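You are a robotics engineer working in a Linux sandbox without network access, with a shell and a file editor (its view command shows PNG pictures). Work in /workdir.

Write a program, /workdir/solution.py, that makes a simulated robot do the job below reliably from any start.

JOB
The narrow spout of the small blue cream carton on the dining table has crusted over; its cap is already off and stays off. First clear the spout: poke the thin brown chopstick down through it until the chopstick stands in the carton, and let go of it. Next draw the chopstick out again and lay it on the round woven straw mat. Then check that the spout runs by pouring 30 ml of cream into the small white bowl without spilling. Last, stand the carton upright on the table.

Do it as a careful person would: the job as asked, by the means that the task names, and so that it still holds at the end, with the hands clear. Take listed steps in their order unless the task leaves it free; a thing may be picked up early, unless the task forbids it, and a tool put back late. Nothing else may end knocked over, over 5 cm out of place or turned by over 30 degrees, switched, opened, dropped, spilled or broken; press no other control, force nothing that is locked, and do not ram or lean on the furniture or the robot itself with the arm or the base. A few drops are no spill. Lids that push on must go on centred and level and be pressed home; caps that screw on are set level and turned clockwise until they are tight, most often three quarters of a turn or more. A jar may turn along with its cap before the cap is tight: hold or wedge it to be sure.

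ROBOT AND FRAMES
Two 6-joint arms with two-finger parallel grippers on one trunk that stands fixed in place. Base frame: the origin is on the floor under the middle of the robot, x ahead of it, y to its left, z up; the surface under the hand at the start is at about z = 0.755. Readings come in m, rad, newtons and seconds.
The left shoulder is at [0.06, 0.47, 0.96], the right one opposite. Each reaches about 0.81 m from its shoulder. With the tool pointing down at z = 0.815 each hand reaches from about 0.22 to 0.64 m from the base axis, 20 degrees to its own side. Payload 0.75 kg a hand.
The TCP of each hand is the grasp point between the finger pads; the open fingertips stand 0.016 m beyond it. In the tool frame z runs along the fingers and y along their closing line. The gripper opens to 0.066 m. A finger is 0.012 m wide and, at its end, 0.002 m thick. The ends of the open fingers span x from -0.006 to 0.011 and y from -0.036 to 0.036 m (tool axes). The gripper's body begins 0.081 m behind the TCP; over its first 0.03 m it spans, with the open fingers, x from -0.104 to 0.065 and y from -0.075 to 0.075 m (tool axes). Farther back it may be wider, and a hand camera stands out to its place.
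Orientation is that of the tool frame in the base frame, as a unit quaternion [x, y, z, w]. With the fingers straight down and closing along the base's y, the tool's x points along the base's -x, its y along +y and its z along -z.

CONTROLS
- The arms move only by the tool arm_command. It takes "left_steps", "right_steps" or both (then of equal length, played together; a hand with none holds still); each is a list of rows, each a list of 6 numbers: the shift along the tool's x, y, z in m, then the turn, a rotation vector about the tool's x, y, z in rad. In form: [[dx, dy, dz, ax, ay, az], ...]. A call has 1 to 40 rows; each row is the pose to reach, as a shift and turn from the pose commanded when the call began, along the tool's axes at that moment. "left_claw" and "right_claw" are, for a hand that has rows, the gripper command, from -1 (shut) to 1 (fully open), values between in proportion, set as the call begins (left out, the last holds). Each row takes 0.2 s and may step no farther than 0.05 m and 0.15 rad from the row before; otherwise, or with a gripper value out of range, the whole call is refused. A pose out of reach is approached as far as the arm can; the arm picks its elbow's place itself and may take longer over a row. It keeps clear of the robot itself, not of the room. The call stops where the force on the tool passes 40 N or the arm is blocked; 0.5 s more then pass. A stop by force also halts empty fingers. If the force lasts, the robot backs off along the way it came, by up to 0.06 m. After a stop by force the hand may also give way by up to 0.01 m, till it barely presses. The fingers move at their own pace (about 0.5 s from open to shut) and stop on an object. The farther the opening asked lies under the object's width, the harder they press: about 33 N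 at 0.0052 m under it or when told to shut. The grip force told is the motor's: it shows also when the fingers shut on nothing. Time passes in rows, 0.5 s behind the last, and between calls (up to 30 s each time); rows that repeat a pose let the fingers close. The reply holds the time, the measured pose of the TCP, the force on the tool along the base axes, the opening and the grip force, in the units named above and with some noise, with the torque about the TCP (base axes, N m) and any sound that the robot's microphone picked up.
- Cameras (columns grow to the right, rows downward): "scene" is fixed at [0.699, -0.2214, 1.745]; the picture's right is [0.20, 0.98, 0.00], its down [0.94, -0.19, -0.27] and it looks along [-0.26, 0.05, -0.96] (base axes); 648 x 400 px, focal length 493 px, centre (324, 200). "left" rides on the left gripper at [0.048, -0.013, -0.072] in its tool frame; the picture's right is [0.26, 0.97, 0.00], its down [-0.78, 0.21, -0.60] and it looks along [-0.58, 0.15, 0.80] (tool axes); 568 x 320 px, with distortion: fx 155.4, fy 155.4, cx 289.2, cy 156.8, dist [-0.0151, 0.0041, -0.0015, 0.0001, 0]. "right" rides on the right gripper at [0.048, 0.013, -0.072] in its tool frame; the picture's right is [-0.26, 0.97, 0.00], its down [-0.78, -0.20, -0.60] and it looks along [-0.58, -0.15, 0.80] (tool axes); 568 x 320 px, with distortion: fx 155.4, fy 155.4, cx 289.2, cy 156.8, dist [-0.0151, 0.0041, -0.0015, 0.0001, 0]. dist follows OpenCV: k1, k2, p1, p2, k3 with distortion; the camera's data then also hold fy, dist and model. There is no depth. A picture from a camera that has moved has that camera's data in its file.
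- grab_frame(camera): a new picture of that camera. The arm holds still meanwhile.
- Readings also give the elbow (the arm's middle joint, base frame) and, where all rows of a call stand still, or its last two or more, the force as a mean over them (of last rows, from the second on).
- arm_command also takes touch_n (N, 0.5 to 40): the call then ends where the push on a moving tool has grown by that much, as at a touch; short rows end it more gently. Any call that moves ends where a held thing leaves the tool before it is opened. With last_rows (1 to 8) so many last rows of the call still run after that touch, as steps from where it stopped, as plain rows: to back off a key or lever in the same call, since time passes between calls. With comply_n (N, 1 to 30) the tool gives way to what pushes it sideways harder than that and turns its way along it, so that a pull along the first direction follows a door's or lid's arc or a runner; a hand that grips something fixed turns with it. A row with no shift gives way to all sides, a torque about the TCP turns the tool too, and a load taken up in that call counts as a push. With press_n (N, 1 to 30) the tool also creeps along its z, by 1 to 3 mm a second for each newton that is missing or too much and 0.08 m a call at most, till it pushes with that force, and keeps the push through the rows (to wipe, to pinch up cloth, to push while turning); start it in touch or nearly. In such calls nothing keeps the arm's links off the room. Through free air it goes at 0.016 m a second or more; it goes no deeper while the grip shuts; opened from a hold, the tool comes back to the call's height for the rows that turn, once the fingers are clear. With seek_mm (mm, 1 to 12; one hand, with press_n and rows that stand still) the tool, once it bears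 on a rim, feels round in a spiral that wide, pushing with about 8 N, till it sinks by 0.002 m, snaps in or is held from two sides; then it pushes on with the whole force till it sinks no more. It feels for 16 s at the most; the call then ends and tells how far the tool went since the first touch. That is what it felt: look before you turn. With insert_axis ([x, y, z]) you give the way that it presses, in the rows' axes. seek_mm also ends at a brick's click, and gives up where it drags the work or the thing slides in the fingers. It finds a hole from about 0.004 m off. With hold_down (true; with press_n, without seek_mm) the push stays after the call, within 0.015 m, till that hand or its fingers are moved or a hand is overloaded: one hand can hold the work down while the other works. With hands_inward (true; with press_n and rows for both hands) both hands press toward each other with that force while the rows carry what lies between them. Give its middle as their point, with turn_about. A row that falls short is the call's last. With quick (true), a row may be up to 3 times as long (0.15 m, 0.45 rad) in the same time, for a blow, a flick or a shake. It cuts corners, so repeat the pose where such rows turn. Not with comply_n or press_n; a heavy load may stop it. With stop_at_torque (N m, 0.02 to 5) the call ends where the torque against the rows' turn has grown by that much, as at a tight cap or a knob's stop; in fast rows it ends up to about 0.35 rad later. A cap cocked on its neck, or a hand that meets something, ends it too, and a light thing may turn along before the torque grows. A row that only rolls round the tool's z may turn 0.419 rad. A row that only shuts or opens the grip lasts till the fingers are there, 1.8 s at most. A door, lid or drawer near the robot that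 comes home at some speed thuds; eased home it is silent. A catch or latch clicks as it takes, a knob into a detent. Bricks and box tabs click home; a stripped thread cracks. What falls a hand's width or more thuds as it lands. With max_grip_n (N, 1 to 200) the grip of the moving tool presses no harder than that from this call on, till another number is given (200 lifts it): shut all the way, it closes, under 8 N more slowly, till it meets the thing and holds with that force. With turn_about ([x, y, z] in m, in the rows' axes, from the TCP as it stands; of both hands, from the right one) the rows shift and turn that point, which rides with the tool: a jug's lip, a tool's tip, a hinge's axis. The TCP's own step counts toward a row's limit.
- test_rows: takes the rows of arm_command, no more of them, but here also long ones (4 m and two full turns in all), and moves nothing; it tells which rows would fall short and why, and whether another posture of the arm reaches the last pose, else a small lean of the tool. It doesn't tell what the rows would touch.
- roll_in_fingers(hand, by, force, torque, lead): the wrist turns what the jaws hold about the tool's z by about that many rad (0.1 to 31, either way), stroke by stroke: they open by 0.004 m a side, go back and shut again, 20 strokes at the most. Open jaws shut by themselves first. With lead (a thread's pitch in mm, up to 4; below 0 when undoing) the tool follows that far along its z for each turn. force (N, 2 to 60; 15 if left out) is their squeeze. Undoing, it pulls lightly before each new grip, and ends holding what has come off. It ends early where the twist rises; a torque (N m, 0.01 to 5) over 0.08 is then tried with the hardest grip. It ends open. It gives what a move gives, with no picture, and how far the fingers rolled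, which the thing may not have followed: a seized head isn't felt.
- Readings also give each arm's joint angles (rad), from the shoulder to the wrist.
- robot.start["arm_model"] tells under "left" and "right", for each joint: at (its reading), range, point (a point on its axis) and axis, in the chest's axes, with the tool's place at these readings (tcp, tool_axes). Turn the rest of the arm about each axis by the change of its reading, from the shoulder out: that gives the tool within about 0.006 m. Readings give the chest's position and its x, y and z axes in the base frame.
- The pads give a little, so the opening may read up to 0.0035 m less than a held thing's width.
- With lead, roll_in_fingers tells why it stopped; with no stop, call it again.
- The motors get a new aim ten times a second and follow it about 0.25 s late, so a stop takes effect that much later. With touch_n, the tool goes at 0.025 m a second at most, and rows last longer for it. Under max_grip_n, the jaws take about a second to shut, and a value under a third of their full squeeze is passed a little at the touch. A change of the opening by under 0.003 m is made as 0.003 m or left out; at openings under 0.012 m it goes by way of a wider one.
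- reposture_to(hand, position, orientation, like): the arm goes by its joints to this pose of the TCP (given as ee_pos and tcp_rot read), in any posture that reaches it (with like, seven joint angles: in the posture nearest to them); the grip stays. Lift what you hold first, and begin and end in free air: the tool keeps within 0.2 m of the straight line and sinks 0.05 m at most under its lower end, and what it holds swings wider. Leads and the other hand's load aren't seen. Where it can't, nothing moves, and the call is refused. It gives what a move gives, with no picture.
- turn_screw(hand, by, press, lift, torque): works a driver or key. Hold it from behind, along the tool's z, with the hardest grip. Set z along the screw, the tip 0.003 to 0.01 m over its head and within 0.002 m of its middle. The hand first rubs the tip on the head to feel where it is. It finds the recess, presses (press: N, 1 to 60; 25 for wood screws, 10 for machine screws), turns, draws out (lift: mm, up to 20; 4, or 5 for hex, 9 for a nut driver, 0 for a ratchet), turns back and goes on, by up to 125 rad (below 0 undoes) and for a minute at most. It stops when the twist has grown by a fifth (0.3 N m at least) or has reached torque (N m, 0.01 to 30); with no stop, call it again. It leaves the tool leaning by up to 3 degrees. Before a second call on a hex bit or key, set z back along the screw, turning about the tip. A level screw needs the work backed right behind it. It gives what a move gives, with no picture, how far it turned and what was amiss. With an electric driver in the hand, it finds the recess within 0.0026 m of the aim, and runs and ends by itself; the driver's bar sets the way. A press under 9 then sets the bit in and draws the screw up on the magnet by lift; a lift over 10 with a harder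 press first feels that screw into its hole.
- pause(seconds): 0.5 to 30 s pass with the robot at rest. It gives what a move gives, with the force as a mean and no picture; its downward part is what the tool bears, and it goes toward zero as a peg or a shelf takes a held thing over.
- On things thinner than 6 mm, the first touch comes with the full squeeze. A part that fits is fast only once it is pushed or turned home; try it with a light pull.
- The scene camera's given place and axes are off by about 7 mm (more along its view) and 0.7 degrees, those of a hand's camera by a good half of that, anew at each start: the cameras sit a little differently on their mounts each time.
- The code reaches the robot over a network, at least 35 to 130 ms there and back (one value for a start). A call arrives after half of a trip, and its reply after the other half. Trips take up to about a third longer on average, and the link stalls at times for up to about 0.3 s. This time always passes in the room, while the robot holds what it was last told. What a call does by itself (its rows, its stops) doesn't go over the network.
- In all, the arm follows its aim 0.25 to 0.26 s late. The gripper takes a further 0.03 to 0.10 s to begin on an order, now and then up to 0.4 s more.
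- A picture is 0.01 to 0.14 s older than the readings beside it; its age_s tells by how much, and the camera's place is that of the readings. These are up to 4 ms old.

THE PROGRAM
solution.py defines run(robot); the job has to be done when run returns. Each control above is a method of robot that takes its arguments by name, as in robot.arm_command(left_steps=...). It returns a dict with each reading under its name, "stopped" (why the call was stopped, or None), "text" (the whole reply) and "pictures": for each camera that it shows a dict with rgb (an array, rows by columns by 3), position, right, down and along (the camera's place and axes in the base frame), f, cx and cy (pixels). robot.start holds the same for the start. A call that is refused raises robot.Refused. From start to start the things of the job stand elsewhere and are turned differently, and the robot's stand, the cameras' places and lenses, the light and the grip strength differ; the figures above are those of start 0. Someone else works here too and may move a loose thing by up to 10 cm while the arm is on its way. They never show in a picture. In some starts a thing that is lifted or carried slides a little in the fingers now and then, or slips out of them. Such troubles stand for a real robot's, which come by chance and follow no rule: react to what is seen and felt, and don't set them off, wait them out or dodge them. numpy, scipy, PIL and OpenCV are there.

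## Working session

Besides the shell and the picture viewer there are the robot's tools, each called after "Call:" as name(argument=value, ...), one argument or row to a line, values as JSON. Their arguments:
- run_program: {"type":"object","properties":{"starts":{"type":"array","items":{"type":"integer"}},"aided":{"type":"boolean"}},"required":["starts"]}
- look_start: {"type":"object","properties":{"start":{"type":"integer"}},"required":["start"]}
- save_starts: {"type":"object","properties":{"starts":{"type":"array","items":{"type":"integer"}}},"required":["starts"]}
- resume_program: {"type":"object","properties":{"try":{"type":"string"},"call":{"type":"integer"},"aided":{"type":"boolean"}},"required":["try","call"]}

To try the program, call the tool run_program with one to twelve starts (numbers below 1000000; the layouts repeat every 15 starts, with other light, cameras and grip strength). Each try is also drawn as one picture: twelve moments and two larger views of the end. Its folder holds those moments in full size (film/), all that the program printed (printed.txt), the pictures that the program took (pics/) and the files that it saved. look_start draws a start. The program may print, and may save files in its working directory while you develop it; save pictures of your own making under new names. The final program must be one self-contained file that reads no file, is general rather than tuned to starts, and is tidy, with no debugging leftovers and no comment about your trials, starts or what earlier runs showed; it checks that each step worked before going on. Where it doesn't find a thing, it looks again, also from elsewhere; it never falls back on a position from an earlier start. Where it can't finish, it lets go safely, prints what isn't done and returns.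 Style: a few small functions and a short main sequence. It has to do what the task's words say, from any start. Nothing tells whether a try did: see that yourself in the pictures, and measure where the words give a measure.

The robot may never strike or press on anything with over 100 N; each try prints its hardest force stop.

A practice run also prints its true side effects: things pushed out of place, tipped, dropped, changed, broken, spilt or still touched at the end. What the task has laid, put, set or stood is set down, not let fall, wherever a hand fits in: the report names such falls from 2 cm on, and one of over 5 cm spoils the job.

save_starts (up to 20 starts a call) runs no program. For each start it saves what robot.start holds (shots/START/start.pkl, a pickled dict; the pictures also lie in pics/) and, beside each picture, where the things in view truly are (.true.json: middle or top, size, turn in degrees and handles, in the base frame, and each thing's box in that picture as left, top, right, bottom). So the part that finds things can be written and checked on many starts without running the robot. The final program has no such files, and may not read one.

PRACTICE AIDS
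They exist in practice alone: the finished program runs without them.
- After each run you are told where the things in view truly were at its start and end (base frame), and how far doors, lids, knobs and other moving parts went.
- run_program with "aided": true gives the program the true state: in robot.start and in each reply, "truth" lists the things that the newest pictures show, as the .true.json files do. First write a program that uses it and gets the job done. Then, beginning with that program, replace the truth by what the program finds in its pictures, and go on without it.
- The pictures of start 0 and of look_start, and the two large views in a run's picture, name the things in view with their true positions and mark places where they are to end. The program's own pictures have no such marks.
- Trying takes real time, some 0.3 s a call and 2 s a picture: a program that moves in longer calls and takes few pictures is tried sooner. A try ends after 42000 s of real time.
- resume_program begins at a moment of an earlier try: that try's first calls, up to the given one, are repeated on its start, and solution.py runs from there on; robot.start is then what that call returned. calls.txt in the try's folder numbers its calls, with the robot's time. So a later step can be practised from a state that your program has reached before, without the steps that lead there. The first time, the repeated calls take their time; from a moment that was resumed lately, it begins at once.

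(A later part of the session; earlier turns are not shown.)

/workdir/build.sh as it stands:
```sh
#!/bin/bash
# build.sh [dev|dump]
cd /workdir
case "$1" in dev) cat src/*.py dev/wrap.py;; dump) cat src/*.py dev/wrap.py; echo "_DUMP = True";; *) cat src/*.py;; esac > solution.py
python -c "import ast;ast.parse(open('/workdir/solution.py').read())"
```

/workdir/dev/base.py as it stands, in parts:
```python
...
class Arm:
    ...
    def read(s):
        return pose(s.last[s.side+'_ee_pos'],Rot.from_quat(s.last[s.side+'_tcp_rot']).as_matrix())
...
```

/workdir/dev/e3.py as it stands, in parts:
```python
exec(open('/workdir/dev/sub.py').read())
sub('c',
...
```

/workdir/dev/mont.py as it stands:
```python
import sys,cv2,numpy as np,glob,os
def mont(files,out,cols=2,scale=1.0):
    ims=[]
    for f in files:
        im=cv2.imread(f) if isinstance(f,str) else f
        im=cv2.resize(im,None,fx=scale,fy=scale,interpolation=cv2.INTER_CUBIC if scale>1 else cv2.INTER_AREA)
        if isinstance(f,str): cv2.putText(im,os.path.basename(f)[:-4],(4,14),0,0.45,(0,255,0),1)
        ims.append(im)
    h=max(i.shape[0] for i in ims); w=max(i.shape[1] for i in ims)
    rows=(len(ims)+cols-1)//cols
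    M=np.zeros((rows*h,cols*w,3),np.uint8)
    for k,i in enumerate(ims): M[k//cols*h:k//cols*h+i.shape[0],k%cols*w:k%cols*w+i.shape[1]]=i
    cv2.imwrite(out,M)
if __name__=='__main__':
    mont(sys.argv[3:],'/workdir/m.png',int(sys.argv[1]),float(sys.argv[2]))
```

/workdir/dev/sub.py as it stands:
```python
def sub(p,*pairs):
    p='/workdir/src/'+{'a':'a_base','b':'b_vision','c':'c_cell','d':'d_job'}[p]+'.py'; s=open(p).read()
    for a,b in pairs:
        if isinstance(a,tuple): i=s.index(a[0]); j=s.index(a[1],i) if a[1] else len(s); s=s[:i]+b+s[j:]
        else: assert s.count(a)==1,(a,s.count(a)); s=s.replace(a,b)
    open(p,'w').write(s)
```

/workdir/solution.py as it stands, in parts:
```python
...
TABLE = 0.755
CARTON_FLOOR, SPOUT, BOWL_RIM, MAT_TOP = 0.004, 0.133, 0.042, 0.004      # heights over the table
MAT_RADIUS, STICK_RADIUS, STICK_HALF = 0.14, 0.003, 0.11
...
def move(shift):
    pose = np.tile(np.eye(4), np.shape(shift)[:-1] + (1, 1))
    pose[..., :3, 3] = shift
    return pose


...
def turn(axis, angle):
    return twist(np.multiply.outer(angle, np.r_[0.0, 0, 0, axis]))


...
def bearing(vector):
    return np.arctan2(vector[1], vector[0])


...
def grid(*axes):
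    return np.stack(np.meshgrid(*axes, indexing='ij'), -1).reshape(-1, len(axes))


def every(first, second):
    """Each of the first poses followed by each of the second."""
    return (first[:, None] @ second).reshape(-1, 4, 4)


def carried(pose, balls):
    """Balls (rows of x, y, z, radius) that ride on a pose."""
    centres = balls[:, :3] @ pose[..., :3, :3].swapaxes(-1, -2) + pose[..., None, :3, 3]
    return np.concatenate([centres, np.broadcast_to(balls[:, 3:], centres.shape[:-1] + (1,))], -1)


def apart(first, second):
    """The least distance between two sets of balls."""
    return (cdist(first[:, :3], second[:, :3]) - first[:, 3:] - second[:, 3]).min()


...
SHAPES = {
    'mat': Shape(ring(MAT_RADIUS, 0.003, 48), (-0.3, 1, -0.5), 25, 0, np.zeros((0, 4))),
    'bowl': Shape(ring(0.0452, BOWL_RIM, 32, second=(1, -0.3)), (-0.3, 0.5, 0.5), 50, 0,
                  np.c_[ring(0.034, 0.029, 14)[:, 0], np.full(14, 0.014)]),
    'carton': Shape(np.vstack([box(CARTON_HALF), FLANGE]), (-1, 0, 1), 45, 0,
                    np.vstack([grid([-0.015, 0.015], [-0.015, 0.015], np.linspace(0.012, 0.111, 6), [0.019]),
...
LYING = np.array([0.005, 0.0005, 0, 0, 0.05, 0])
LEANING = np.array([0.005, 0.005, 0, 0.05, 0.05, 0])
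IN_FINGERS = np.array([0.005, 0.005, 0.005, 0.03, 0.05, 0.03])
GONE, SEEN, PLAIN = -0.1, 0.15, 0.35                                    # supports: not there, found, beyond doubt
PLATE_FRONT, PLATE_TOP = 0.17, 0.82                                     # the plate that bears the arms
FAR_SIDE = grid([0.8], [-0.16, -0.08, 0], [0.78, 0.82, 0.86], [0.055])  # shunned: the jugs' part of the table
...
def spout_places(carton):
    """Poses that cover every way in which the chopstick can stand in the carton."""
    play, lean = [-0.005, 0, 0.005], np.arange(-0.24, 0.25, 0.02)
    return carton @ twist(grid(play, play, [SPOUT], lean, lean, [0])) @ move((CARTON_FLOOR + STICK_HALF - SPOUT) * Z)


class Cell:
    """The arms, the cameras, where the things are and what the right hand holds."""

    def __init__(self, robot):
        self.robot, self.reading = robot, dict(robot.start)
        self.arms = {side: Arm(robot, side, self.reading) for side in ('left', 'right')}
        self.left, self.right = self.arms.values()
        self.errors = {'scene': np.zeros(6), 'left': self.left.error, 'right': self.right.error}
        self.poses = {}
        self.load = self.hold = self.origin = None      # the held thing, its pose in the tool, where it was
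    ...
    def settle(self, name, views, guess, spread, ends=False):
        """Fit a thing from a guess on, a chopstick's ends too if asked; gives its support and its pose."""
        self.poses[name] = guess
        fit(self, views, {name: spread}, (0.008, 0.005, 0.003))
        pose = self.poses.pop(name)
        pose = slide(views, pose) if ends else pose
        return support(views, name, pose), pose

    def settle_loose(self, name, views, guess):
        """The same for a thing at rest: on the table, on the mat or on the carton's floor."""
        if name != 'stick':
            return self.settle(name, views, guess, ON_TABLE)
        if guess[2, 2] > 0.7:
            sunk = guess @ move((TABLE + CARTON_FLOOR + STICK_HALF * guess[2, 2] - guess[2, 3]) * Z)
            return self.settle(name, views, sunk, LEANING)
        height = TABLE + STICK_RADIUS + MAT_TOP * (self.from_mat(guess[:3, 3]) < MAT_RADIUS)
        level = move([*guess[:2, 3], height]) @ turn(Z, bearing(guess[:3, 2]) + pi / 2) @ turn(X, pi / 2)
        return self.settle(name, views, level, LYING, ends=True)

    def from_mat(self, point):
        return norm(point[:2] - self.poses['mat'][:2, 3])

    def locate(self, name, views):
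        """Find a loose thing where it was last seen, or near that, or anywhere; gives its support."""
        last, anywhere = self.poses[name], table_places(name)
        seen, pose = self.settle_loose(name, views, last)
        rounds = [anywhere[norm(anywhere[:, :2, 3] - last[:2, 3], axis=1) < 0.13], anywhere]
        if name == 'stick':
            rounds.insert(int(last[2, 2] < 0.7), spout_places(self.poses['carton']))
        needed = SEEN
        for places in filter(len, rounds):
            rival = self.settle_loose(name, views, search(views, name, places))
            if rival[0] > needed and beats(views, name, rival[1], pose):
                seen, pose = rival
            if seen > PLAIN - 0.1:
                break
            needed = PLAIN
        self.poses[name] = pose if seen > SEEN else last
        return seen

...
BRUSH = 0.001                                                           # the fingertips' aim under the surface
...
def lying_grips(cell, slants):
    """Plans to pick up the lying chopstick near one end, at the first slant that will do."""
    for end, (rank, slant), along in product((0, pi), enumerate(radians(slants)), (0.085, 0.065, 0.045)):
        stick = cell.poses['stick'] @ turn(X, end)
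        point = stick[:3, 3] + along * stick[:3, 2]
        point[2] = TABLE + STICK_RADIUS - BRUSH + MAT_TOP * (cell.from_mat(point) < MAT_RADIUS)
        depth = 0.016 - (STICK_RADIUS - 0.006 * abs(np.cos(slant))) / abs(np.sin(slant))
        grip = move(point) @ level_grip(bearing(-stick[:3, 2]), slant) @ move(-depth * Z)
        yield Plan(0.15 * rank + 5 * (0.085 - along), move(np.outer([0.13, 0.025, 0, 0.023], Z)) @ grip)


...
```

Call:
run_program(
  starts=[112,113,114,115,116,117,118,119,120,121,122,123],
  aided=false,
)

```text
start 112: the program ran to its end; ended at 591 s after 417 calls; force stops 0; side effects: none; picture: runs/035_start112/film.png
truly, at the start (base frame, m): chopstick middle [0.445, -0.234, 0.758], turned -108.0 degrees; cream carton top [0.439, -0.134, 0.759], turned 53.0 degrees; woven place mat middle [0.574, 0.18, 0.757], turned -75.0 degrees; heavy cream carton middle [0.439, -0.134, 0.821], turned 53.0 degrees; ramekin middle [0.4, -0.351, 0.776], turned -154.0 degrees; dining table top [0.55, -0.15, 0.755], turned 90.0 degrees; lid middle [0.5, -0.42, 0.76], turned 90.0 degrees
truly, at the end (base frame, m): chopstick middle [0.559, 0.159, 0.762], turned 130.0 degrees; cream carton top [0.439, -0.134, 0.759], turned 53.0 degrees; woven place mat middle [0.574, 0.179, 0.757], turned -74.0 degrees; heavy cream carton middle [0.439, -0.134, 0.821], turned 53.0 degrees; ramekin middle [0.4, -0.351, 0.776], turned -154.0 degrees; dining table top [0.55, -0.15, 0.755], turned 90.0 degrees; lid middle [0.5, -0.42, 0.76], turned 90.0 degrees
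Done, with about 30 ml of cream in the bowl.

start 113: the program ran to its end; ended at 661 s after 456 calls; force stops 0; side effects: none; picture: runs/035_start113/film.png
truly, at the start (base frame, m): chopstick middle [0.398, -0.224, 0.758], turned -5.0 degrees; cream carton top [0.454, -0.145, 0.759], turned -178.0 degrees; woven place mat middle [0.488, 0.06, 0.757], turned -133.0 degrees; heavy cream carton middle [0.454, -0.145, 0.821], turned -178.0 degrees; ramekin middle [0.643, -0.256, 0.776], turned 17.0 degrees; dining table top [0.55, -0.1, 0.755], turned 90.0 degrees; lid middle [0.5, -0.37, 0.76], turned 90.0 degrees
truly, at the end (base frame, m): chopstick middle [0.486, 0.063, 0.762], turned -59.0 degrees; cream carton top [0.454, -0.138, 0.759], turned -178.0 degrees; woven place mat middle [0.488, 0.06, 0.757], turned -133.0 degrees; heavy cream carton middle [0.454, -0.138, 0.821], turned -178.0 degrees; ramekin middle [0.643, -0.256, 0.776], turned 17.0 degrees; dining table top [0.55, -0.1, 0.755], turned 90.0 degrees; lid middle [0.5, -0.37, 0.76], turned 90.0 degrees
Setback: the right arm did not arrive: stopped in row 12 (right hand): the held thing left the tool; the commanded pose is now the measured one.
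Done, with about 30 ml of cream in the bowl.

start 114: the program ran to its end; ended at 552 s after 431 calls; force stops 0; side effects: none; picture: runs/035_start114/film.png
truly, at the start (base frame, m): chopstick middle [0.376, -0.336, 0.758], turned 42.0 degrees; cream carton top [0.551, -0.179, 0.759], turned 174.0 degrees; woven place mat middle [0.553, 0.105, 0.757], turned 19.0 degrees; heavy cream carton middle [0.551, -0.179, 0.821], turned 174.0 degrees; ramekin middle [0.609, -0.309, 0.776], turned 128.0 degrees; dining table top [0.55, -0.15, 0.755], turned 90.0 degrees; lid middle [0.5, -0.42, 0.76], turned 90.0 degrees
truly, at the end (base frame, m): chopstick middle [0.556, 0.102, 0.762], turned 160.0 degrees; cream carton top [0.553, -0.179, 0.759], turned 174.0 degrees; woven place mat middle [0.553, 0.105, 0.757], turned 19.0 degrees; heavy cream carton middle [0.553, -0.179, 0.821], turned 174.0 degrees; ramekin middle [0.609, -0.309, 0.776], turned 128.0 degrees; dining table top [0.55, -0.15, 0.755], turned 90.0 degrees; lid middle [0.5, -0.42, 0.76], turned 90.0 degrees
Setback: the right arm did not arrive: stopped in row 9 (right hand): the held thing left the tool; the commanded pose is now the measured one.
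Done, with about 28 ml of cream in the bowl.

start 115: the program ran to its end; ended at 2784 s after 1199 calls; force stops 0; side effects: none; picture: runs/035_start115/film.png
truly, at the start (base frame, m): chopstick middle [0.341, -0.356, 0.758], turned 23.0 degrees; woven place mat middle [0.554, 0.073, 0.757], turned 137.0 degrees; heavy cream carton middle [0.467, -0.223, 0.821], turned -180.0 degrees; ramekin middle [0.518, -0.368, 0.776], turned 123.0 degrees; dining table top [0.5, -0.2, 0.755], turned 90.0 degrees; lid middle [0.45, -0.47, 0.76], turned 90.0 degrees
truly, at the end (base frame, m): chopstick middle [0.456, -0.472, 0.769], turned 22.0 degrees; cream carton top [0.467, -0.223, 0.759], turned -180.0 degrees; woven place mat middle [0.554, 0.073, 0.757], turned 137.0 degrees; heavy cream carton middle [0.467, -0.223, 0.821], turned -180.0 degrees; ramekin middle [0.518, -0.368, 0.776], turned 123.0 degrees; dining table top [0.5, -0.2, 0.755], turned 90.0 degrees; lid middle [0.451, -0.471, 0.76], turned 90.0 degrees
Setback: the right arm did not arrive: stopped in row 17 (right hand): the held thing left the tool; the commanded pose is now the measured one.
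Setback: the stick is not to be seen.
Setback: the stick is not to be seen.
Setback: the stick is not to be seen.
Setback: the stick is not to be seen.
Setback: the stick is not to be seen.
Setback: things keep changing their places.
Setback: the stick is not to be seen.
Setback: the stick is not to be seen.
Gave up: the stick is not to be seen. Not done: stand the chopstick in the carton; draw the chopstick out and lay it on the mat; pour 30 ml of cream into the bowl; stand the carton upright on the table

start 116: the program ran to its end; ended at 567 s after 406 calls; force stops 0; side effects: none; picture: runs/035_start116/film.png
truly, at the start (base frame, m): chopstick middle [0.363, -0.267, 0.758], turned -27.0 degrees; woven place mat middle [0.564, 0.144, 0.757], turned -29.0 degrees; heavy cream carton middle [0.53, -0.149, 0.821], turned -81.0 degrees; ramekin middle [0.648, -0.297, 0.776], turned -142.0 degrees; dining table top [0.55, -0.15, 0.755], turned 90.0 degrees; lid middle [0.5, -0.42, 0.76], turned 90.0 degrees
truly, at the end (base frame, m): chopstick middle [0.553, 0.126, 0.762], turned -60.0 degrees; cream carton top [0.53, -0.148, 0.759], turned -81.0 degrees; woven place mat middle [0.564, 0.144, 0.757], turned -29.0 degrees; heavy cream carton middle [0.53, -0.148, 0.821], turned -81.0 degrees; ramekin middle [0.648, -0.297, 0.776], turned -142.0 degrees; dining table top [0.55, -0.15, 0.755], turned 90.0 degrees; lid middle [0.5, -0.42, 0.76], turned 90.0 degrees
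Setback: the stick has been moved.
Done, with about 28 ml of cream in the bowl.

start 117: the program ran to its end; ended at 536 s after 404 calls; force stops 0; side effects: none; picture: runs/035_start117/film.png
truly, at the start (base frame, m): chopstick middle [0.425, -0.194, 0.758], turned 163.0 degrees; cream carton top [0.545, -0.242, 0.759], turned 90.0 degrees; woven place mat middle [0.552, 0.176, 0.757], turned -56.0 degrees; heavy cream carton middle [0.545, -0.242, 0.821], turned 90.0 degrees; ramekin middle [0.686, -0.206, 0.776], turned -77.0 degrees; dining table top [0.6, -0.1, 0.755], turned 90.0 degrees; lid middle [0.55, -0.37, 0.76], turned 90.0 degrees
truly, at the end (base frame, m): chopstick middle [0.541, 0.16, 0.762], turned 130.0 degrees; cream carton top [0.545, -0.242, 0.759], turned 90.0 degrees; woven place mat middle [0.552, 0.176, 0.757], turned -56.0 degrees; heavy cream carton middle [0.545, -0.242, 0.821], turned 90.0 degrees; ramekin middle [0.686, -0.206, 0.776], turned -77.0 degrees; dining table top [0.6, -0.1, 0.755], turned 90.0 degrees; lid middle [0.55, -0.37, 0.76], turned 90.0 degrees
Setback: the stick has been moved.
Done, with about 34 ml of cream in the bowl.

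start 118: the program ran to its end; ended at 497 s after 380 calls; force stops 0; side effects: none; picture: runs/035_start118/film.png
truly, at the start (base frame, m): chopstick middle [0.462, -0.326, 0.758], turned -25.0 degrees; woven place mat middle [0.583, 0.206, 0.757], turned -170.0 degrees; heavy cream carton middle [0.596, -0.093, 0.821], turned -2.0 degrees; ramekin middle [0.709, -0.209, 0.776], turned -121.0 degrees; dining table top [0.65, -0.15, 0.755], turned 90.0 degrees
truly, at the end (base frame, m): chopstick middle [0.566, 0.184, 0.762], turned 140.0 degrees; cream carton top [0.598, -0.093, 0.759], turned -3.0 degrees; woven place mat middle [0.583, 0.206, 0.757], turned -170.0 degrees; heavy cream carton middle [0.598, -0.093, 0.821], turned -3.0 degrees; ramekin middle [0.709, -0.209, 0.776], turned -121.0 degrees; dining table top [0.65, -0.15, 0.755], turned 90.0 degrees; lid middle [0.6, -0.42, 0.76], turned 90.0 degrees
Done, with about 28 ml of cream in the bowl.

start 119: the program ran to its end; ended at 543 s after 389 calls; force stops 0; side effects: none; picture: runs/035_start119/film.png
truly, at the start (base frame, m): chopstick middle [0.48, -0.311, 0.758], turned -178.0 degrees; cream carton top [0.548, -0.175, 0.759], turned 97.0 degrees; woven place mat middle [0.63, 0.089, 0.757], turned 63.0 degrees; heavy cream carton middle [0.548, -0.175, 0.821], turned 97.0 degrees; ramekin middle [0.647, -0.193, 0.776], turned -70.0 degrees; dining table top [0.6, -0.15, 0.755], turned 90.0 degrees; lid middle [0.55, -0.42, 0.76], turned 90.0 degrees
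truly, at the end (base frame, m): chopstick middle [0.624, 0.079, 0.762], turned 120.0 degrees; cream carton top [0.549, -0.175, 0.759], turned 97.0 degrees; woven place mat middle [0.63, 0.089, 0.757], turned 63.0 degrees; heavy cream carton middle [0.549, -0.175, 0.821], turned 97.0 degrees; ramekin middle [0.647, -0.193, 0.776], turned -70.0 degrees; dining table top [0.6, -0.15, 0.755], turned 90.0 degrees; lid middle [0.55, -0.42, 0.76], turned 90.0 degrees
Done, with about 30 ml of cream in the bowl.

start 120: the program ran to its end; ended at 544 s after 393 calls; force stops 0; side effects: none; picture: runs/035_start120/film.png
truly, at the start (base frame, m): chopstick middle [0.433, -0.293, 0.758], turned 137.0 degrees; woven place mat middle [0.505, 0.043, 0.757], turned -36.0 degrees; heavy cream carton middle [0.531, -0.181, 0.821], turned 91.0 degrees; ramekin middle [0.636, -0.379, 0.776], turned -65.0 degrees; dining table top [0.6, -0.15, 0.755], turned 90.0 degrees; lid middle [0.55, -0.42, 0.76], turned 90.0 degrees
truly, at the end (base frame, m): chopstick middle [0.505, 0.044, 0.762], turned 120.0 degrees; cream carton top [0.532, -0.18, 0.759], turned 90.0 degrees; woven place mat middle [0.505, 0.043, 0.757], turned -36.0 degrees; heavy cream carton middle [0.532, -0.18, 0.821], turned 90.0 degrees; ramekin middle [0.636, -0.379, 0.776], turned -65.0 degrees; dining table top [0.6, -0.15, 0.755], turned 90.0 degrees; lid middle [0.55, -0.42, 0.76], turned 90.0 degrees
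Done, with about 28 ml of cream in the bowl.

start 121: the program ran to its end; ended at 539 s after 414 calls; force stops 0; side effects: none; picture: runs/035_start121/film.png
truly, at the start (base frame, m): chopstick middle [0.423, -0.239, 0.758], turned -177.0 degrees; cream carton top [0.63, -0.089, 0.759], turned 40.0 degrees; woven place mat middle [0.55, 0.135, 0.757], turned 144.0 degrees; heavy cream carton middle [0.63, -0.089, 0.821], turned 40.0 degrees; ramekin middle [0.631, -0.24, 0.776], turned -36.0 degrees; dining table top [0.55, -0.15, 0.755], turned 90.0 degrees
truly, at the end (base frame, m): chopstick middle [0.55, 0.132, 0.762], turned -31.0 degrees; cream carton top [0.63, -0.09, 0.759], turned 39.0 degrees; woven place mat middle [0.55, 0.135, 0.757], turned 144.0 degrees; heavy cream carton middle [0.63, -0.09, 0.821], turned 39.0 degrees; ramekin middle [0.631, -0.24, 0.776], turned -36.0 degrees; dining table top [0.55, -0.15, 0.755], turned 90.0 degrees; lid middle [0.5, -0.42, 0.76], turned 90.0 degrees
Setback: the stick has been moved.
Done, with about 28 ml of cream in the bowl.

start 122: the program ran to its end; ended at 504 s after 373 calls; force stops 0; side effects: none; picture: runs/035_start122/film.png
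truly, at the start (base frame, m): chopstick middle [0.436, -0.341, 0.758], turned 167.0 degrees; cream carton top [0.377, -0.183, 0.759], turned -92.0 degrees; woven place mat middle [0.55, 0.165, 0.757], turned 7.0 degrees; heavy cream carton middle [0.377, -0.183, 0.821], turned -92.0 degrees; ramekin middle [0.611, -0.295, 0.776], turned -111.0 degrees; dining table top [0.55, -0.15, 0.755], turned 90.0 degrees; lid middle [0.5, -0.42, 0.76], turned 90.0 degrees
truly, at the end (base frame, m): chopstick middle [0.551, 0.163, 0.762], turned 151.0 degrees; cream carton top [0.38, -0.183, 0.759], turned -92.0 degrees; woven place mat middle [0.55, 0.165, 0.757], turned 7.0 degrees; heavy cream carton middle [0.38, -0.183, 0.821], turned -92.0 degrees; ramekin middle [0.611, -0.295, 0.776], turned -111.0 degrees; dining table top [0.55, -0.15, 0.755], turned 90.0 degrees; lid middle [0.5, -0.42, 0.76], turned 90.0 degrees
Done, with about 28 ml of cream in the bowl.

start 123: the program ran to its end; ended at 553 s after 379 calls; force stops 0; side effects: none; picture: runs/035_start123/film.png
truly, at the start (base frame, m): chopstick middle [0.426, -0.323, 0.758], turned 158.0 degrees; cream carton top [0.405, -0.111, 0.759], turned -177.0 degrees; woven place mat middle [0.524, 0.1, 0.757], turned 72.0 degrees; heavy cream carton middle [0.405, -0.111, 0.821], turned -177.0 degrees; ramekin middle [0.612, -0.315, 0.776], turned -8.0 degrees; dining table top [0.55, -0.15, 0.755], turned 90.0 degrees; lid middle [0.5, -0.42, 0.76], turned 90.0 degrees
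truly, at the end (base frame, m): chopstick middle [0.521, 0.096, 0.762], turned -71.0 degrees; cream carton top [0.404, -0.11, 0.759], turned -177.0 degrees; woven place mat middle [0.524, 0.1, 0.757], turned 72.0 degrees; heavy cream carton middle [0.404, -0.11, 0.821], turned -177.0 degrees; ramekin middle [0.612, -0.315, 0.776], turned -8.0 degrees; dining table top [0.55, -0.15, 0.755], turned 90.0 degrees; lid middle [0.5, -0.42, 0.76], turned 90.0 degrees
Done, with about 32 ml of cream in the bowl.
```

```bash
cd /workdir; ls runs/035_start115/pics | grep png | sed -n '45,110p' | tr '\n' ' '
```

```text
1003_right.png 1006_scene.png 1007_right.png 100_right.png 1011_scene.png 1012_right.png 1015_scene.png 1016_right.png 1019_scene.png 1020_right.png 1023_scene.png 1024_right.png 1027_scene.png 1028_right.png 1031_scene.png 1032_right.png 1035_scene.png 1036_right.png 1039_scene.png 103_scene.png 1040_right.png 1044_scene.png 1045_right.png 104_left.png 1050_scene.png 1051_left.png 1052_right.png 1055_scene.png 1056_right.png 1059_scene.png 105_right.png 1060_right.png 1063_scene.png 1064_right.png 1068_scene.png 1069_right.png 1072_scene.png 1073_right.png 1076_scene.png 1077_left.png 1078_right.png 107_scene.png 1081_scene.png 1082_right.png 1085_scene.png 1086_right.png 1089_scene.png 108_left.png 1090_right.png 1094_scene.png 1095_right.png 1098_scene.png 1099_right.png 109_right.png 1104_scene.png 1105_left.png 1106_right.png 1109_scene.png 1110_right.png 1113_scene.png 1114_right.png 1117_scene.png 1118_right.png 1122_scene.png 1123_right.png 1126_scene.png 
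```

View /workdir/runs/035_start115/film.png

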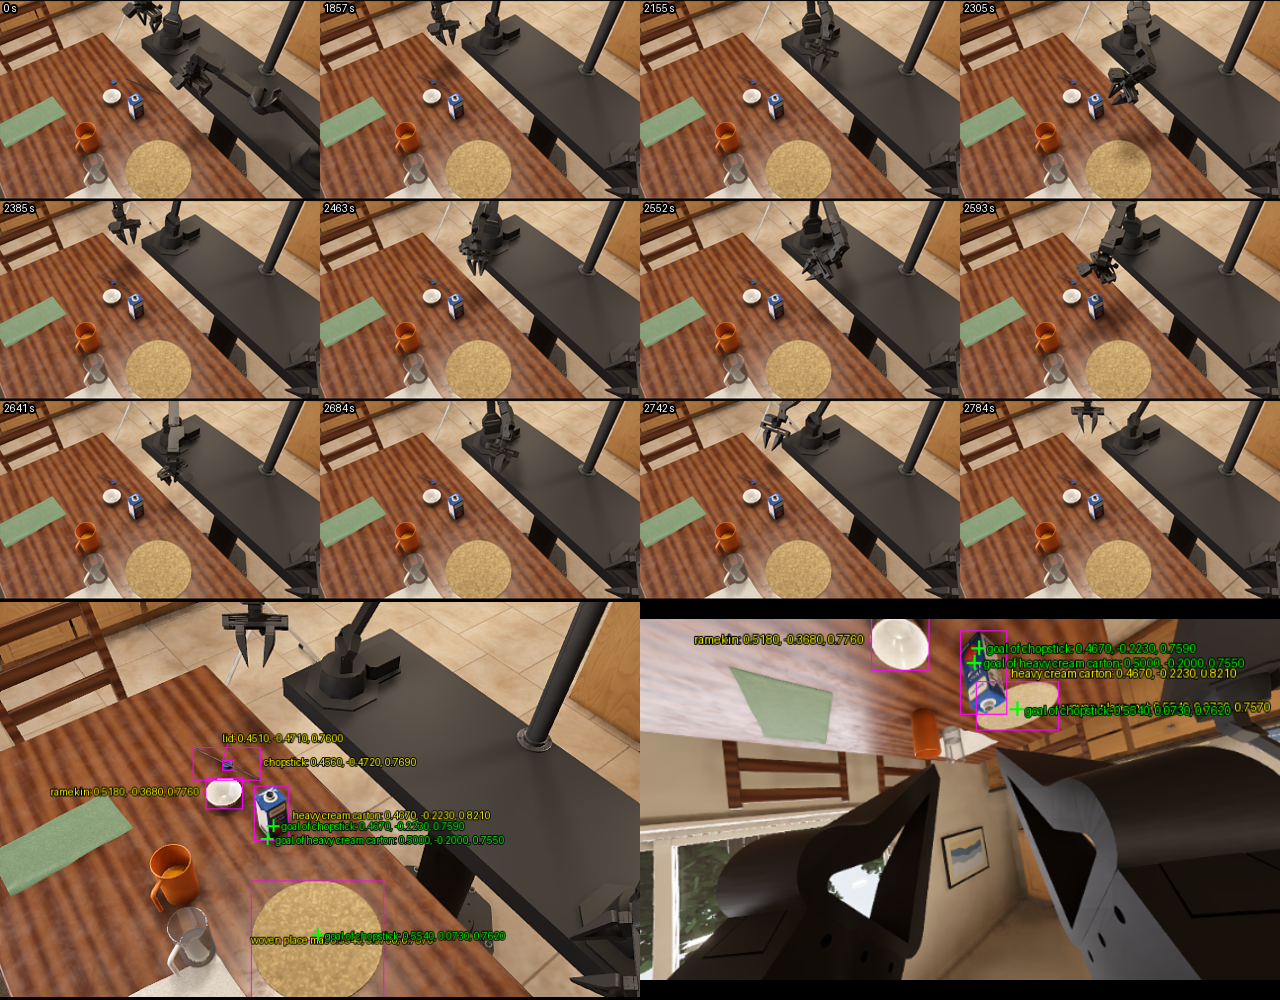

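```bash
cd /workdir && export OMP_NUM_THREADS=1 OPENBLAS_NUM_THREADS=1 && python - <<'E'
exec(open('dev/sub.py').read())
sub('c',
("""LEANING = np.array(""","""PROPPED = np.array([0.005, 0.003, 0, 0.03, 0.05, 0])
LEANING = np.array("""),
("""class Cell:
""",'''def propped_places(prop, radius, height):
    """Poses that cover every way in which the chopstick can lie across a round thing or lean on its edge."""
    aside, short = grid(np.arange(0.002 - radius, radius, 0.004), np.arange(0, STICK_HALF + radius, 0.015)).T
    overhang = short - np.sqrt(radius ** 2 - aside ** 2)
    pitch = np.where(overhang > 0, np.arctan2(height, STICK_HALF + overhang), 0)
    rise = STICK_RADIUS + np.where(overhang > 0, STICK_HALF * np.sin(pitch), height)
    lines = move(np.c_[aside, short, rise]) @ turn(X, pi / 2 - pitch)
    return every(prop @ turn(Z, np.arange(0, 2 * pi, 0.035)), lines)


class Cell:
'''),
('''at rest: on the table, on the mat or on the carton's floor."""''','''at rest: on the table, on the mat, propped up or on the carton's floor."""'''),
("""        level = move([*guess[:2, 3], height]) @ turn(Z, bearing(guess[:3, 2]) + pi / 2) @ turn(X, pi / 2)
        return self.settle(name, views, level, LYING, ends=True)
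""","""        level = move([*guess[:2, 3], height]) @ turn(Z, bearing(guess[:3, 2]) + pi / 2) @ turn(X, pi / 2)
        if 0.0045 < guess[2, 3] - height < BOWL_RIM + 0.005 and self.by_prop(guess):
            raised = move((guess[2, 3] - height) * Z) @ level @ turn(X, -np.arcsin(guess[2, 2]))
            return self.settle(name, views, raised, PROPPED, ends=True)
        return self.settle(name, views, level, LYING, ends=True)

    def by_prop(self, stick):
        return any(apart(carried(stick, SHAPES['stick'].balls), carried(self.poses[name], SHAPES[name].balls)) < 0.003
                   for name in PROPS)
"""),
("""            rounds.insert(int(last[2, 2] < 0.7), spout_places(self.poses['carton']))
""","""            rounds.insert(int(last[2, 2] < 0.7), spout_places(self.poses['carton']))
            rounds.append(np.vstack([propped_places(self.poses[prop], *size) for prop, size in PROPS.items()]))
"""),
("""PLATE_FRONT, PLATE_TOP""" + """ = 0.17""","""PROPS = {'cap': (0.0138, 0.011), 'bowl': (0.0452, BOWL_RIM)}            # what a chopstick may fall on: radius, height
PLATE_FRONT, PLATE_TOP = 0.17"""))
sub('d',
("""        point[2] = TABLE + STICK_RADIUS - BRUSH + MAT_TOP * (cell.from_mat(point) < MAT_RADIUS)
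""","""        lowest = TABLE + STICK_RADIUS - BRUSH + MAT_TOP * (cell.from_mat(point) < MAT_RADIUS)
        point[2] = max(point[2] - 0.006, lowest)
"""))
E
./build.sh; awk 'length>120' solution.py; sed -n '108,140p' runs/035_start115/calls.txt | tr '\n' ';'; cd dev; python - <<'E'
from off import *
for R,H in PROPS.values():
    P=propped_places(move([0,0,TABLE]),R,H); ends=(P[:,:3,3,None]+P[:,:3,2,None]*np.array([-.11,.11]))
    print(len(P),'low end z',np.unique((ends[:,2].min(1)-TABLE).round(4)),'max centre',(P[:,2,3]-TABLE).max(),'max z comp',P[:,2,2].max())
    c=Cell.__new__(Cell); c.poses={'cap':move([0,0,TABLE]) if R<.02 else move([1,0,TABLE]),'bowl':move([0,0,TABLE]) if R>.02 else move([1,0,TABLE])}
    print('by_prop share',np.mean([c.by_prop(p) for p in P[:len(P)//180]]), 'above thr',np.mean(P[:,2,3]-TABLE-.003>.0045))
E
```

```text
108 179.2 s pause;109 179.2 s grab_frame;110 179.3 s grab_frame;111 179.4 s grab_frame;112 182.1 s arm_command;113 182.9 s arm_command;114 183.6 s arm_command;115 184.7 s pause;116 184.7 s grab_frame;117 184.8 s grab_frame;118 184.8 s grab_frame;119 187.0 s arm_command;120 188.2 s arm_command;121 189.2 s pause;122 189.3 s grab_frame;123 190.2 s arm_command;124 194.6 s arm_command;125 196.2 s pause;126 197.3 s arm_command;127 198.1 s reposture_to;128 201.1 s arm_command;129 202.1 s pause;130 202.2 s grab_frame;131 202.2 s grab_frame;132 202.3 s grab_frame;133 209.4 s arm_command;134 210.4 s pause;135 210.5 s grab_frame;136 210.6 s grab_frame;137 217.9 s arm_command;138 218.9 s pause;139 219.0 s grab_frame;140 219.1 s grab_frame;11340 low end z [0.   0.01] max centre 0.014000000000000012 max z comp 0.09843912897454013
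by_prop share 1.0 above thr 1.0
45540 low end z [0.   0.04] max centre 0.04500000000000004 max z comp 0.3565443023197217
by_prop share 0.9288537549407114 above thr 1.0
```

```bash
cd /workdir && ./build.sh dev
```

```text
(no output)
```

Call:
resume_program(
  try="035_start115",
  call=129,
  aided=true,
)

```text
start 115: the program ran to its end; ended at 1695 s after 600 calls; force stops 0; side effects: none; picture: runs/036_start115/film.png
truly, at the start (base frame, m): chopstick middle [0.341, -0.356, 0.758], turned 23.0 degrees; woven place mat middle [0.554, 0.073, 0.757], turned 137.0 degrees; heavy cream carton middle [0.467, -0.223, 0.821], turned -180.0 degrees; ramekin middle [0.518, -0.368, 0.776], turned 123.0 degrees; dining table top [0.5, -0.2, 0.755], turned 90.0 degrees; lid middle [0.45, -0.47, 0.76], turned 90.0 degrees
truly, at the end (base frame, m): chopstick middle [0.456, -0.472, 0.769], turned 22.0 degrees; cream carton top [0.467, -0.223, 0.759], turned -180.0 degrees; woven place mat middle [0.554, 0.073, 0.757], turned 137.0 degrees; heavy cream carton middle [0.467, -0.223, 0.821], turned -180.0 degrees; ramekin middle [0.518, -0.368, 0.776], turned 123.0 degrees; dining table top [0.5, -0.2, 0.755], turned 90.0 degrees; lid middle [0.451, -0.471, 0.76], turned 90.0 degrees
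141 FAILURE poke_spout the stick is not to be seen
Setback: the stick is not to be seen.
198 FAILURE poke_spout the stick is not to be seen
Setback: the stick is not to be seen.
255 FAILURE poke_spout the stick is not to be seen
Setback: the stick is not to be seen.
312 FAILURE poke_spout the stick is not to be seen
Setback: the stick is not to be seen.
369 FAILURE poke_spout the stick is not to be seen
Setback: the stick is not to be seen.
426 FAILURE poke_spout the stick is not to be seen
Setback: the stick is not to be seen.
483 FAILURE poke_spout the stick is not to be seen
Setback: the stick is not to be seen.
540 FAILURE poke_spout the stick is not to be seen
Setback: the stick is not to be seen.
597 FAILURE poke_spout the stick is not to be seen
Setback: the stick is not to be seen.
Gave up: the stick is not to be seen. Not done: stand the chopstick in the carton; draw the chopstick out and lay it on the mat; pour 30 ml of cream into the bowl; stand the carton upright on the table
```

```bash
cd /workdir && grep -v choose runs/036_start115/verbose.txt | sed -n '1,90p' | cut -c1-170
```

```text
87 settle stick -0.08 [0.3688 0.3296 0.7572] z [0.08 1.   0.  ] err [-87. 802. -12.] tilt 23
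87 calibrate scene 0.71  left 0.88 [ 1.   0.2  0.  -2.5  2.5  0.8] right 0.98 [ 0.6 -0.1 -0.2 -0.4  0.5 -0.3]
87 find_things DONE t 342
91 settle stick -0.08 [0.3694 0.3275 0.758 ] z [0.08 1.   0.  ] err [-87. 800. -11.] tilt 23
91 settle stick 0.01 [0.4166 0.2941 0.758 ] z [0.06 1.   0.  ] err [-39. 766. -11.] tilt 23
91 settle stick -0.24 [ 0.461  -0.223   0.8641] z [0.15 0.25 0.96] err [  5. 249.  95.] tilt 23
91 settle stick 0.14 [ 0.4523 -0.4803  0.758 ] z [ 0.39 -0.92  0.  ] err [ -4.  -8. -11.] tilt 23
91 settle stick 0.13 [ 0.4575 -0.4727  0.7701] z [-0.33  0.94  0.1 ] err [ 2. -1.  1.] tilt 23
95 settle stick -0.04 [0.3691 0.3195 0.758 ] z [0.08 1.   0.  ] err [-87. 792. -11.] tilt 23
95 settle stick -0.02 [0.4162 0.3072 0.758 ] z [0.05 1.   0.  ] err [-40. 779. -11.] tilt 23
95 settle stick -0.20 [ 0.4615 -0.2233  0.8641] z [0.15 0.24 0.96] err [  5. 249.  95.] tilt 23
95 settle stick 0.07 [ 0.4608 -0.4834  0.7591] z [ 0.4  -0.92  0.  ] err [  5. -11. -10.] tilt 23
95 settle stick 0.22 [ 0.4522 -0.4674  0.7652] z [ 0.38 -0.92 -0.  ] err [-4.  5. -4.] tilt 23
99 settle stick -0.07 [0.3679 0.2976 0.758 ] z [0.07 1.   0.  ] err [-88. 770. -11.] tilt 23
99 settle stick 0.04 [0.4177 0.3118 0.758 ] z [0.06 1.   0.  ] err [-38. 784. -11.] tilt 23
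99 settle stick -0.23 [ 0.464  -0.2235  0.8644] z [0.13 0.24 0.96] err [  8. 248.  95.] tilt 23
99 settle stick 0.04 [ 0.2812 -0.5088  0.7579] z [0.01 1.   0.  ] err [-175.  -37.  -11.] tilt 23
99 settle stick 0.17 [ 0.454  -0.4732  0.766 ] z [-0.38  0.93  0.  ] err [-2. -1. -3.] tilt 23
103 settle stick -0.07 [0.3699 0.3275 0.758 ] z [0.08 1.   0.  ] err [-86. 799. -11.] tilt 23
103 settle stick 0.00 [0.4158 0.3634 0.758 ] z [ 0.84 -0.54  0.  ] err [-40. 835. -11.] tilt 23
103 settle stick -0.16 [ 0.4568 -0.2219  0.867 ] z [0.02 0.18 0.98] err [  1. 250.  98.] tilt 23
103 settle stick 0.09 [0.6436 0.2192 0.758 ] z [1.   0.04 0.  ] err [188. 691. -11.] tilt 23
103 settle stick 0.17 [ 0.4539 -0.4732  0.7662] z [-0.38  0.93  0.  ] err [-2. -1. -3.] tilt 23
108 settle stick -0.13 [0.3685 0.3176 0.7576] z [0.08 1.   0.  ] err [-88. 790. -11.] tilt 23
108 settle stick 0.00 [0.4502 0.3528 0.758 ] z [ 0.78 -0.62  0.  ] err [ -6. 825. -11.] tilt 23
108 settle stick -0.30 [ 0.4544 -0.222   0.8675] z [0.1  0.08 0.99] err [ -2. 250.  99.] tilt 23
108 settle stick 0.04 [0.6549 0.2294 0.7579] z [0.99 0.14 0.  ] err [199. 701. -11.] tilt 23
108 settle stick 0.18 [ 0.454  -0.4731  0.766 ] z [-0.38  0.93  0.  ] err [-2. -1. -3.] tilt 23
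112 settle stick -0.09 [0.3689 0.3195 0.7576] z [0.09 1.   0.  ] err [-87. 792. -11.] tilt 23
112 settle stick 0.00 [0.4728 0.3578 0.758 ] z [ 0.99 -0.11  0.  ] err [ 17. 830. -11.] tilt 23
112 settle stick -0.21 [ 0.4612 -0.2212  0.8663] z [-0.19  0.08  0.98] err [  5. 251.  97.] tilt 23
112 settle stick 0.18 [ 0.5933 -0.171   0.7569] z [0.04 1.   0.  ] err [137. 301. -12.] tilt 23
112 settle stick 0.07 [ 0.4547 -0.4729  0.7676] z [ 0.38 -0.92  0.  ] err [-1. -1. -1.] tilt 23
116 settle stick -0.08 [0.3688 0.3196 0.7575] z [0.09 1.   0.  ] err [-87. 792. -11.] tilt 23
116 settle stick 0.00 [0.4856 0.3354 0.758 ] z [ 0.99 -0.15  0.  ] err [ 30. 807. -11.] tilt 23
116 settle stick -0.25 [ 0.4645 -0.2237  0.8657] z [-0.17  0.24  0.96] err [  9. 248.  97.] tilt 23
116 settle stick 0.25 [ 0.2805 -0.2777  0.7578] z [-0.01  1.    0.  ] err [-176.  194.  -11.] tilt 23
116 settle stick -0.03 [ 0.4599 -0.4748  0.7699] z [-0.35  0.93  0.08] err [ 4. -3.  1.] tilt 23
120 settle stick -0.13 [0.3678 0.3176 0.7575] z [0.07 1.   0.  ] err [-88. 790. -11.] tilt 23
120 settle stick -0.03 [0.4038 0.3623 0.758 ] z [ 0.92 -0.39  0.  ] err [-52. 834. -11.] tilt 23
120 settle stick -0.28 [ 0.4642 -0.2295  0.8623] z [-0.24  0.23  0.94] err [  8. 243.  93.] tilt 23
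120 settle stick 0.11 [ 0.2824 -0.2534  0.7575] z [ 0.01 -1.    0.  ] err [-174.  219.  -12.] tilt 23
120 settle stick 0.10 [ 0.4566 -0.4747  0.7627] z [-0.39  0.92  0.  ] err [ 1. -3. -6.] tilt 23
124 settle stick -0.15 [0.3685 0.3216 0.7579] z [0.07 1.   0.  ] err [-88. 794. -11.] tilt 23
124 settle stick -0.05 [0.402  0.3631 0.758 ] z [ 0.92 -0.39  0.  ] err [-54. 835. -11.] tilt 23
124 settle stick -0.26 [ 0.4662 -0.2176  0.8677] z [-0.18 -0.04  0.98] err [ 10. 254.  99.] tilt 23
124 settle stick 0.12 [0.7526 0.2482 0.758 ] z [0.12 0.99 0.  ] err [297. 720. -11.] tilt 23
124 settle stick 0.01 [ 0.4597 -0.4767  0.7668] z [-0.36  0.93  0.06] err [ 4. -5. -2.] tilt 23
128 settle stick -0.02 [0.3693 0.3235 0.758 ] z [0.08 1.   0.  ] err [-87. 796. -11.] tilt 23
128 settle stick 0.01 [0.3695 0.3255 0.758 ] z [0.09 1.   0.  ] err [-86. 797. -11.] tilt 23
128 settle stick -0.28 [ 0.4649 -0.2259  0.8689] z [-0.04  0.01  1.  ] err [  9. 246. 100.] tilt 23
128 settle stick 0.05 [ 0.446  -0.4539  0.758 ] z [ 0.38 -0.92  0.  ] err [-10.  18. -11.] tilt 23
128 settle stick 0.20 [ 0.4562 -0.4707  0.7655] z [-0.38  0.92  0.01] err [ 0.  1. -3.] tilt 23
132 settle stick -0.23 [0.3729 0.3694 0.7579] z [0.07 1.   0.  ] err [-83. 841. -11.] tilt 23
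132 settle stick -0.10 [0.3695 0.3275 0.758 ] z [0.07 1.   0.  ] err [-86. 800. -11.] tilt 23
132 settle stick -0.20 [ 0.4563 -0.2262  0.8641] z [0.18 0.26 0.95] err [  0. 246.  95.] tilt 23
132 settle stick 0.23 [ 0.4784 -0.5118  0.7581] z [ 0.39 -0.92  0.  ] err [ 22. -40. -11.] tilt 23
132 settle stick 0.34 [ 0.4661 -0.4967  0.7658] z [-0.45  0.89  0.1 ] err [ 10. -25.  -3.] tilt 23
137 settle stick -0.02 [0.3698 0.3255 0.7579] z [0.08 1.   0.  ] err [-86. 797. -11.] tilt 23
137 settle stick -0.13 [0.3718 0.3464 0.7579] z [0.08 1.   0.  ] err [-84. 818. -11.] tilt 23
137 settle stick -0.33 [ 0.4626 -0.227   0.8686] z [0.01 0.01 1.  ] err [  7. 245. 100.] tilt 23
137 settle stick 0.04 [0.7428 0.1426 0.7579] z [0.09 1.   0.  ] err [287. 615. -11.] tilt 23
137 settle stick 0.23 [ 0.4544 -0.4689  0.7654] z [-0.4   0.92  0.02] err [-2.  3. -4.] tilt 23
141 FAILURE poke_spout the stick is not to be seen
148 settle stick -0.02 [0.3682 0.3076 0.758 ] z [0.07 1.   0.  ] err [-88. 780. -11.] tilt 23
148 settle stick 0.01 [0.4171 0.3071 0.758 ] z [0.06 1.   0.  ] err [-39. 779. -11.] tilt 23
148 settle stick -0.19 [ 0.466  -0.2239  0.8639] z [0.17 0.24 0.96] err [ 10. 248.  95.] tilt 23
148 settle stick 0.12 [ 0.4522 -0.4803  0.758 ] z [ 0.39 -0.92  0.  ] err [ -4.  -8. -11.] tilt 23
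148 settle stick 0.12 [ 0.4571 -0.4707  0.7702] z [-0.32  0.94  0.1 ] err [1. 1. 1.] tilt 23
152 settle stick -0.07 [0.3705 0.3294 0.758 ] z [0.09 1.   0.  ] err [-85. 801. -11.] tilt 23
152 settle stick 0.02 [0.4173 0.3071 0.758 ] z [0.06 1.   0.  ] err [-39. 779. -11.] tilt 23
152 settle stick -0.19 [ 0.4657 -0.2227  0.8648] z [0.13 0.23 0.96] err [ 10. 249.  96.] tilt 23
152 settle stick 0.12 [ 0.5915 -0.2016  0.7562] z [0.05 1.   0.  ] err [136. 270. -13.] tilt 23
152 settle stick 0.19 [ 0.4562 -0.4766  0.7655] z [ 0.38 -0.92 -0.  ] err [ 0. -5. -4.] tilt 23
156 settle stick -0.04 [0.3699 0.3295 0.758 ] z [0.08 1.   0.  ] err [-86. 801. -11.] tilt 23
156 settle stick 0.01 [0.4171 0.3071 0.758 ] z [0.06 1.   0.  ] err [-39. 779. -11.] tilt 23
156 settle stick -0.16 [ 0.466  -0.2239  0.8639] z [0.17 0.24 0.96] err [ 10. 248.  95.] tilt 23
156 settle stick 0.07 [ 0.2817 -0.507   0.7578] z [-0.01 -1.    0.  ] err [-174.  -35.  -11.] tilt 23
156 settle stick 0.15 [ 0.4549 -0.475   0.7664] z [ 0.38 -0.92  0.  ] err [-1. -3. -3.] tilt 23
160 settle stick -0.03 [0.3691 0.3175 0.758 ] z [0.07 1.   0.  ] err [-87. 790. -11.] tilt 23
160 settle stick 0.00 [0.461  0.3489 0.758 ] z [ 0.76 -0.65  0.  ] err [  5. 821. -11.] tilt 23
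160 settle stick -0.47 [ 0.462  -0.2213  0.8647] z [0.23 0.1  0.97] err [  6. 251.  96.] tilt 23
160 settle stick 0.09 [0.6357 0.2169 0.758 ] z [1.   0.02 0.  ] err [180. 689. -11.] tilt 23
160 settle stick 0.16 [ 0.4549 -0.4749  0.7663] z [-0.38  0.92 -0.  ] err [-1. -3. -3.] tilt 23
165 settle stick -0.14 [0.3695 0.3235 0.7577] z [0.08 1.   0.  ] err [-86. 796. -11.] tilt 23
165 settle stick 0.00 [0.4849 0.357  0.758 ] z [ 0.49 -0.87  0.  ] err [ 29. 829. -11.] tilt 23
165 settle stick -0.18 [ 0.4711 -0.2254  0.864 ] z [-0.21  0.19  0.96] err [ 15. 247.  95.] tilt 23
165 settle stick 0.01 [0.6317 0.217  0.758 ] z [1.   0.02 0.  ] err [176. 689. -11.] tilt 23
165 settle stick 0.15 [ 0.4549 -0.475   0.7665] z [ 0.38 -0.92  0.  ] err [-1. -3. -3.] tilt 23
169 settle stick -0.14 [0.3686 0.3216 0.7576] z [0.08 1.   0.  ] err [-87. 794. -11.] tilt 23
```

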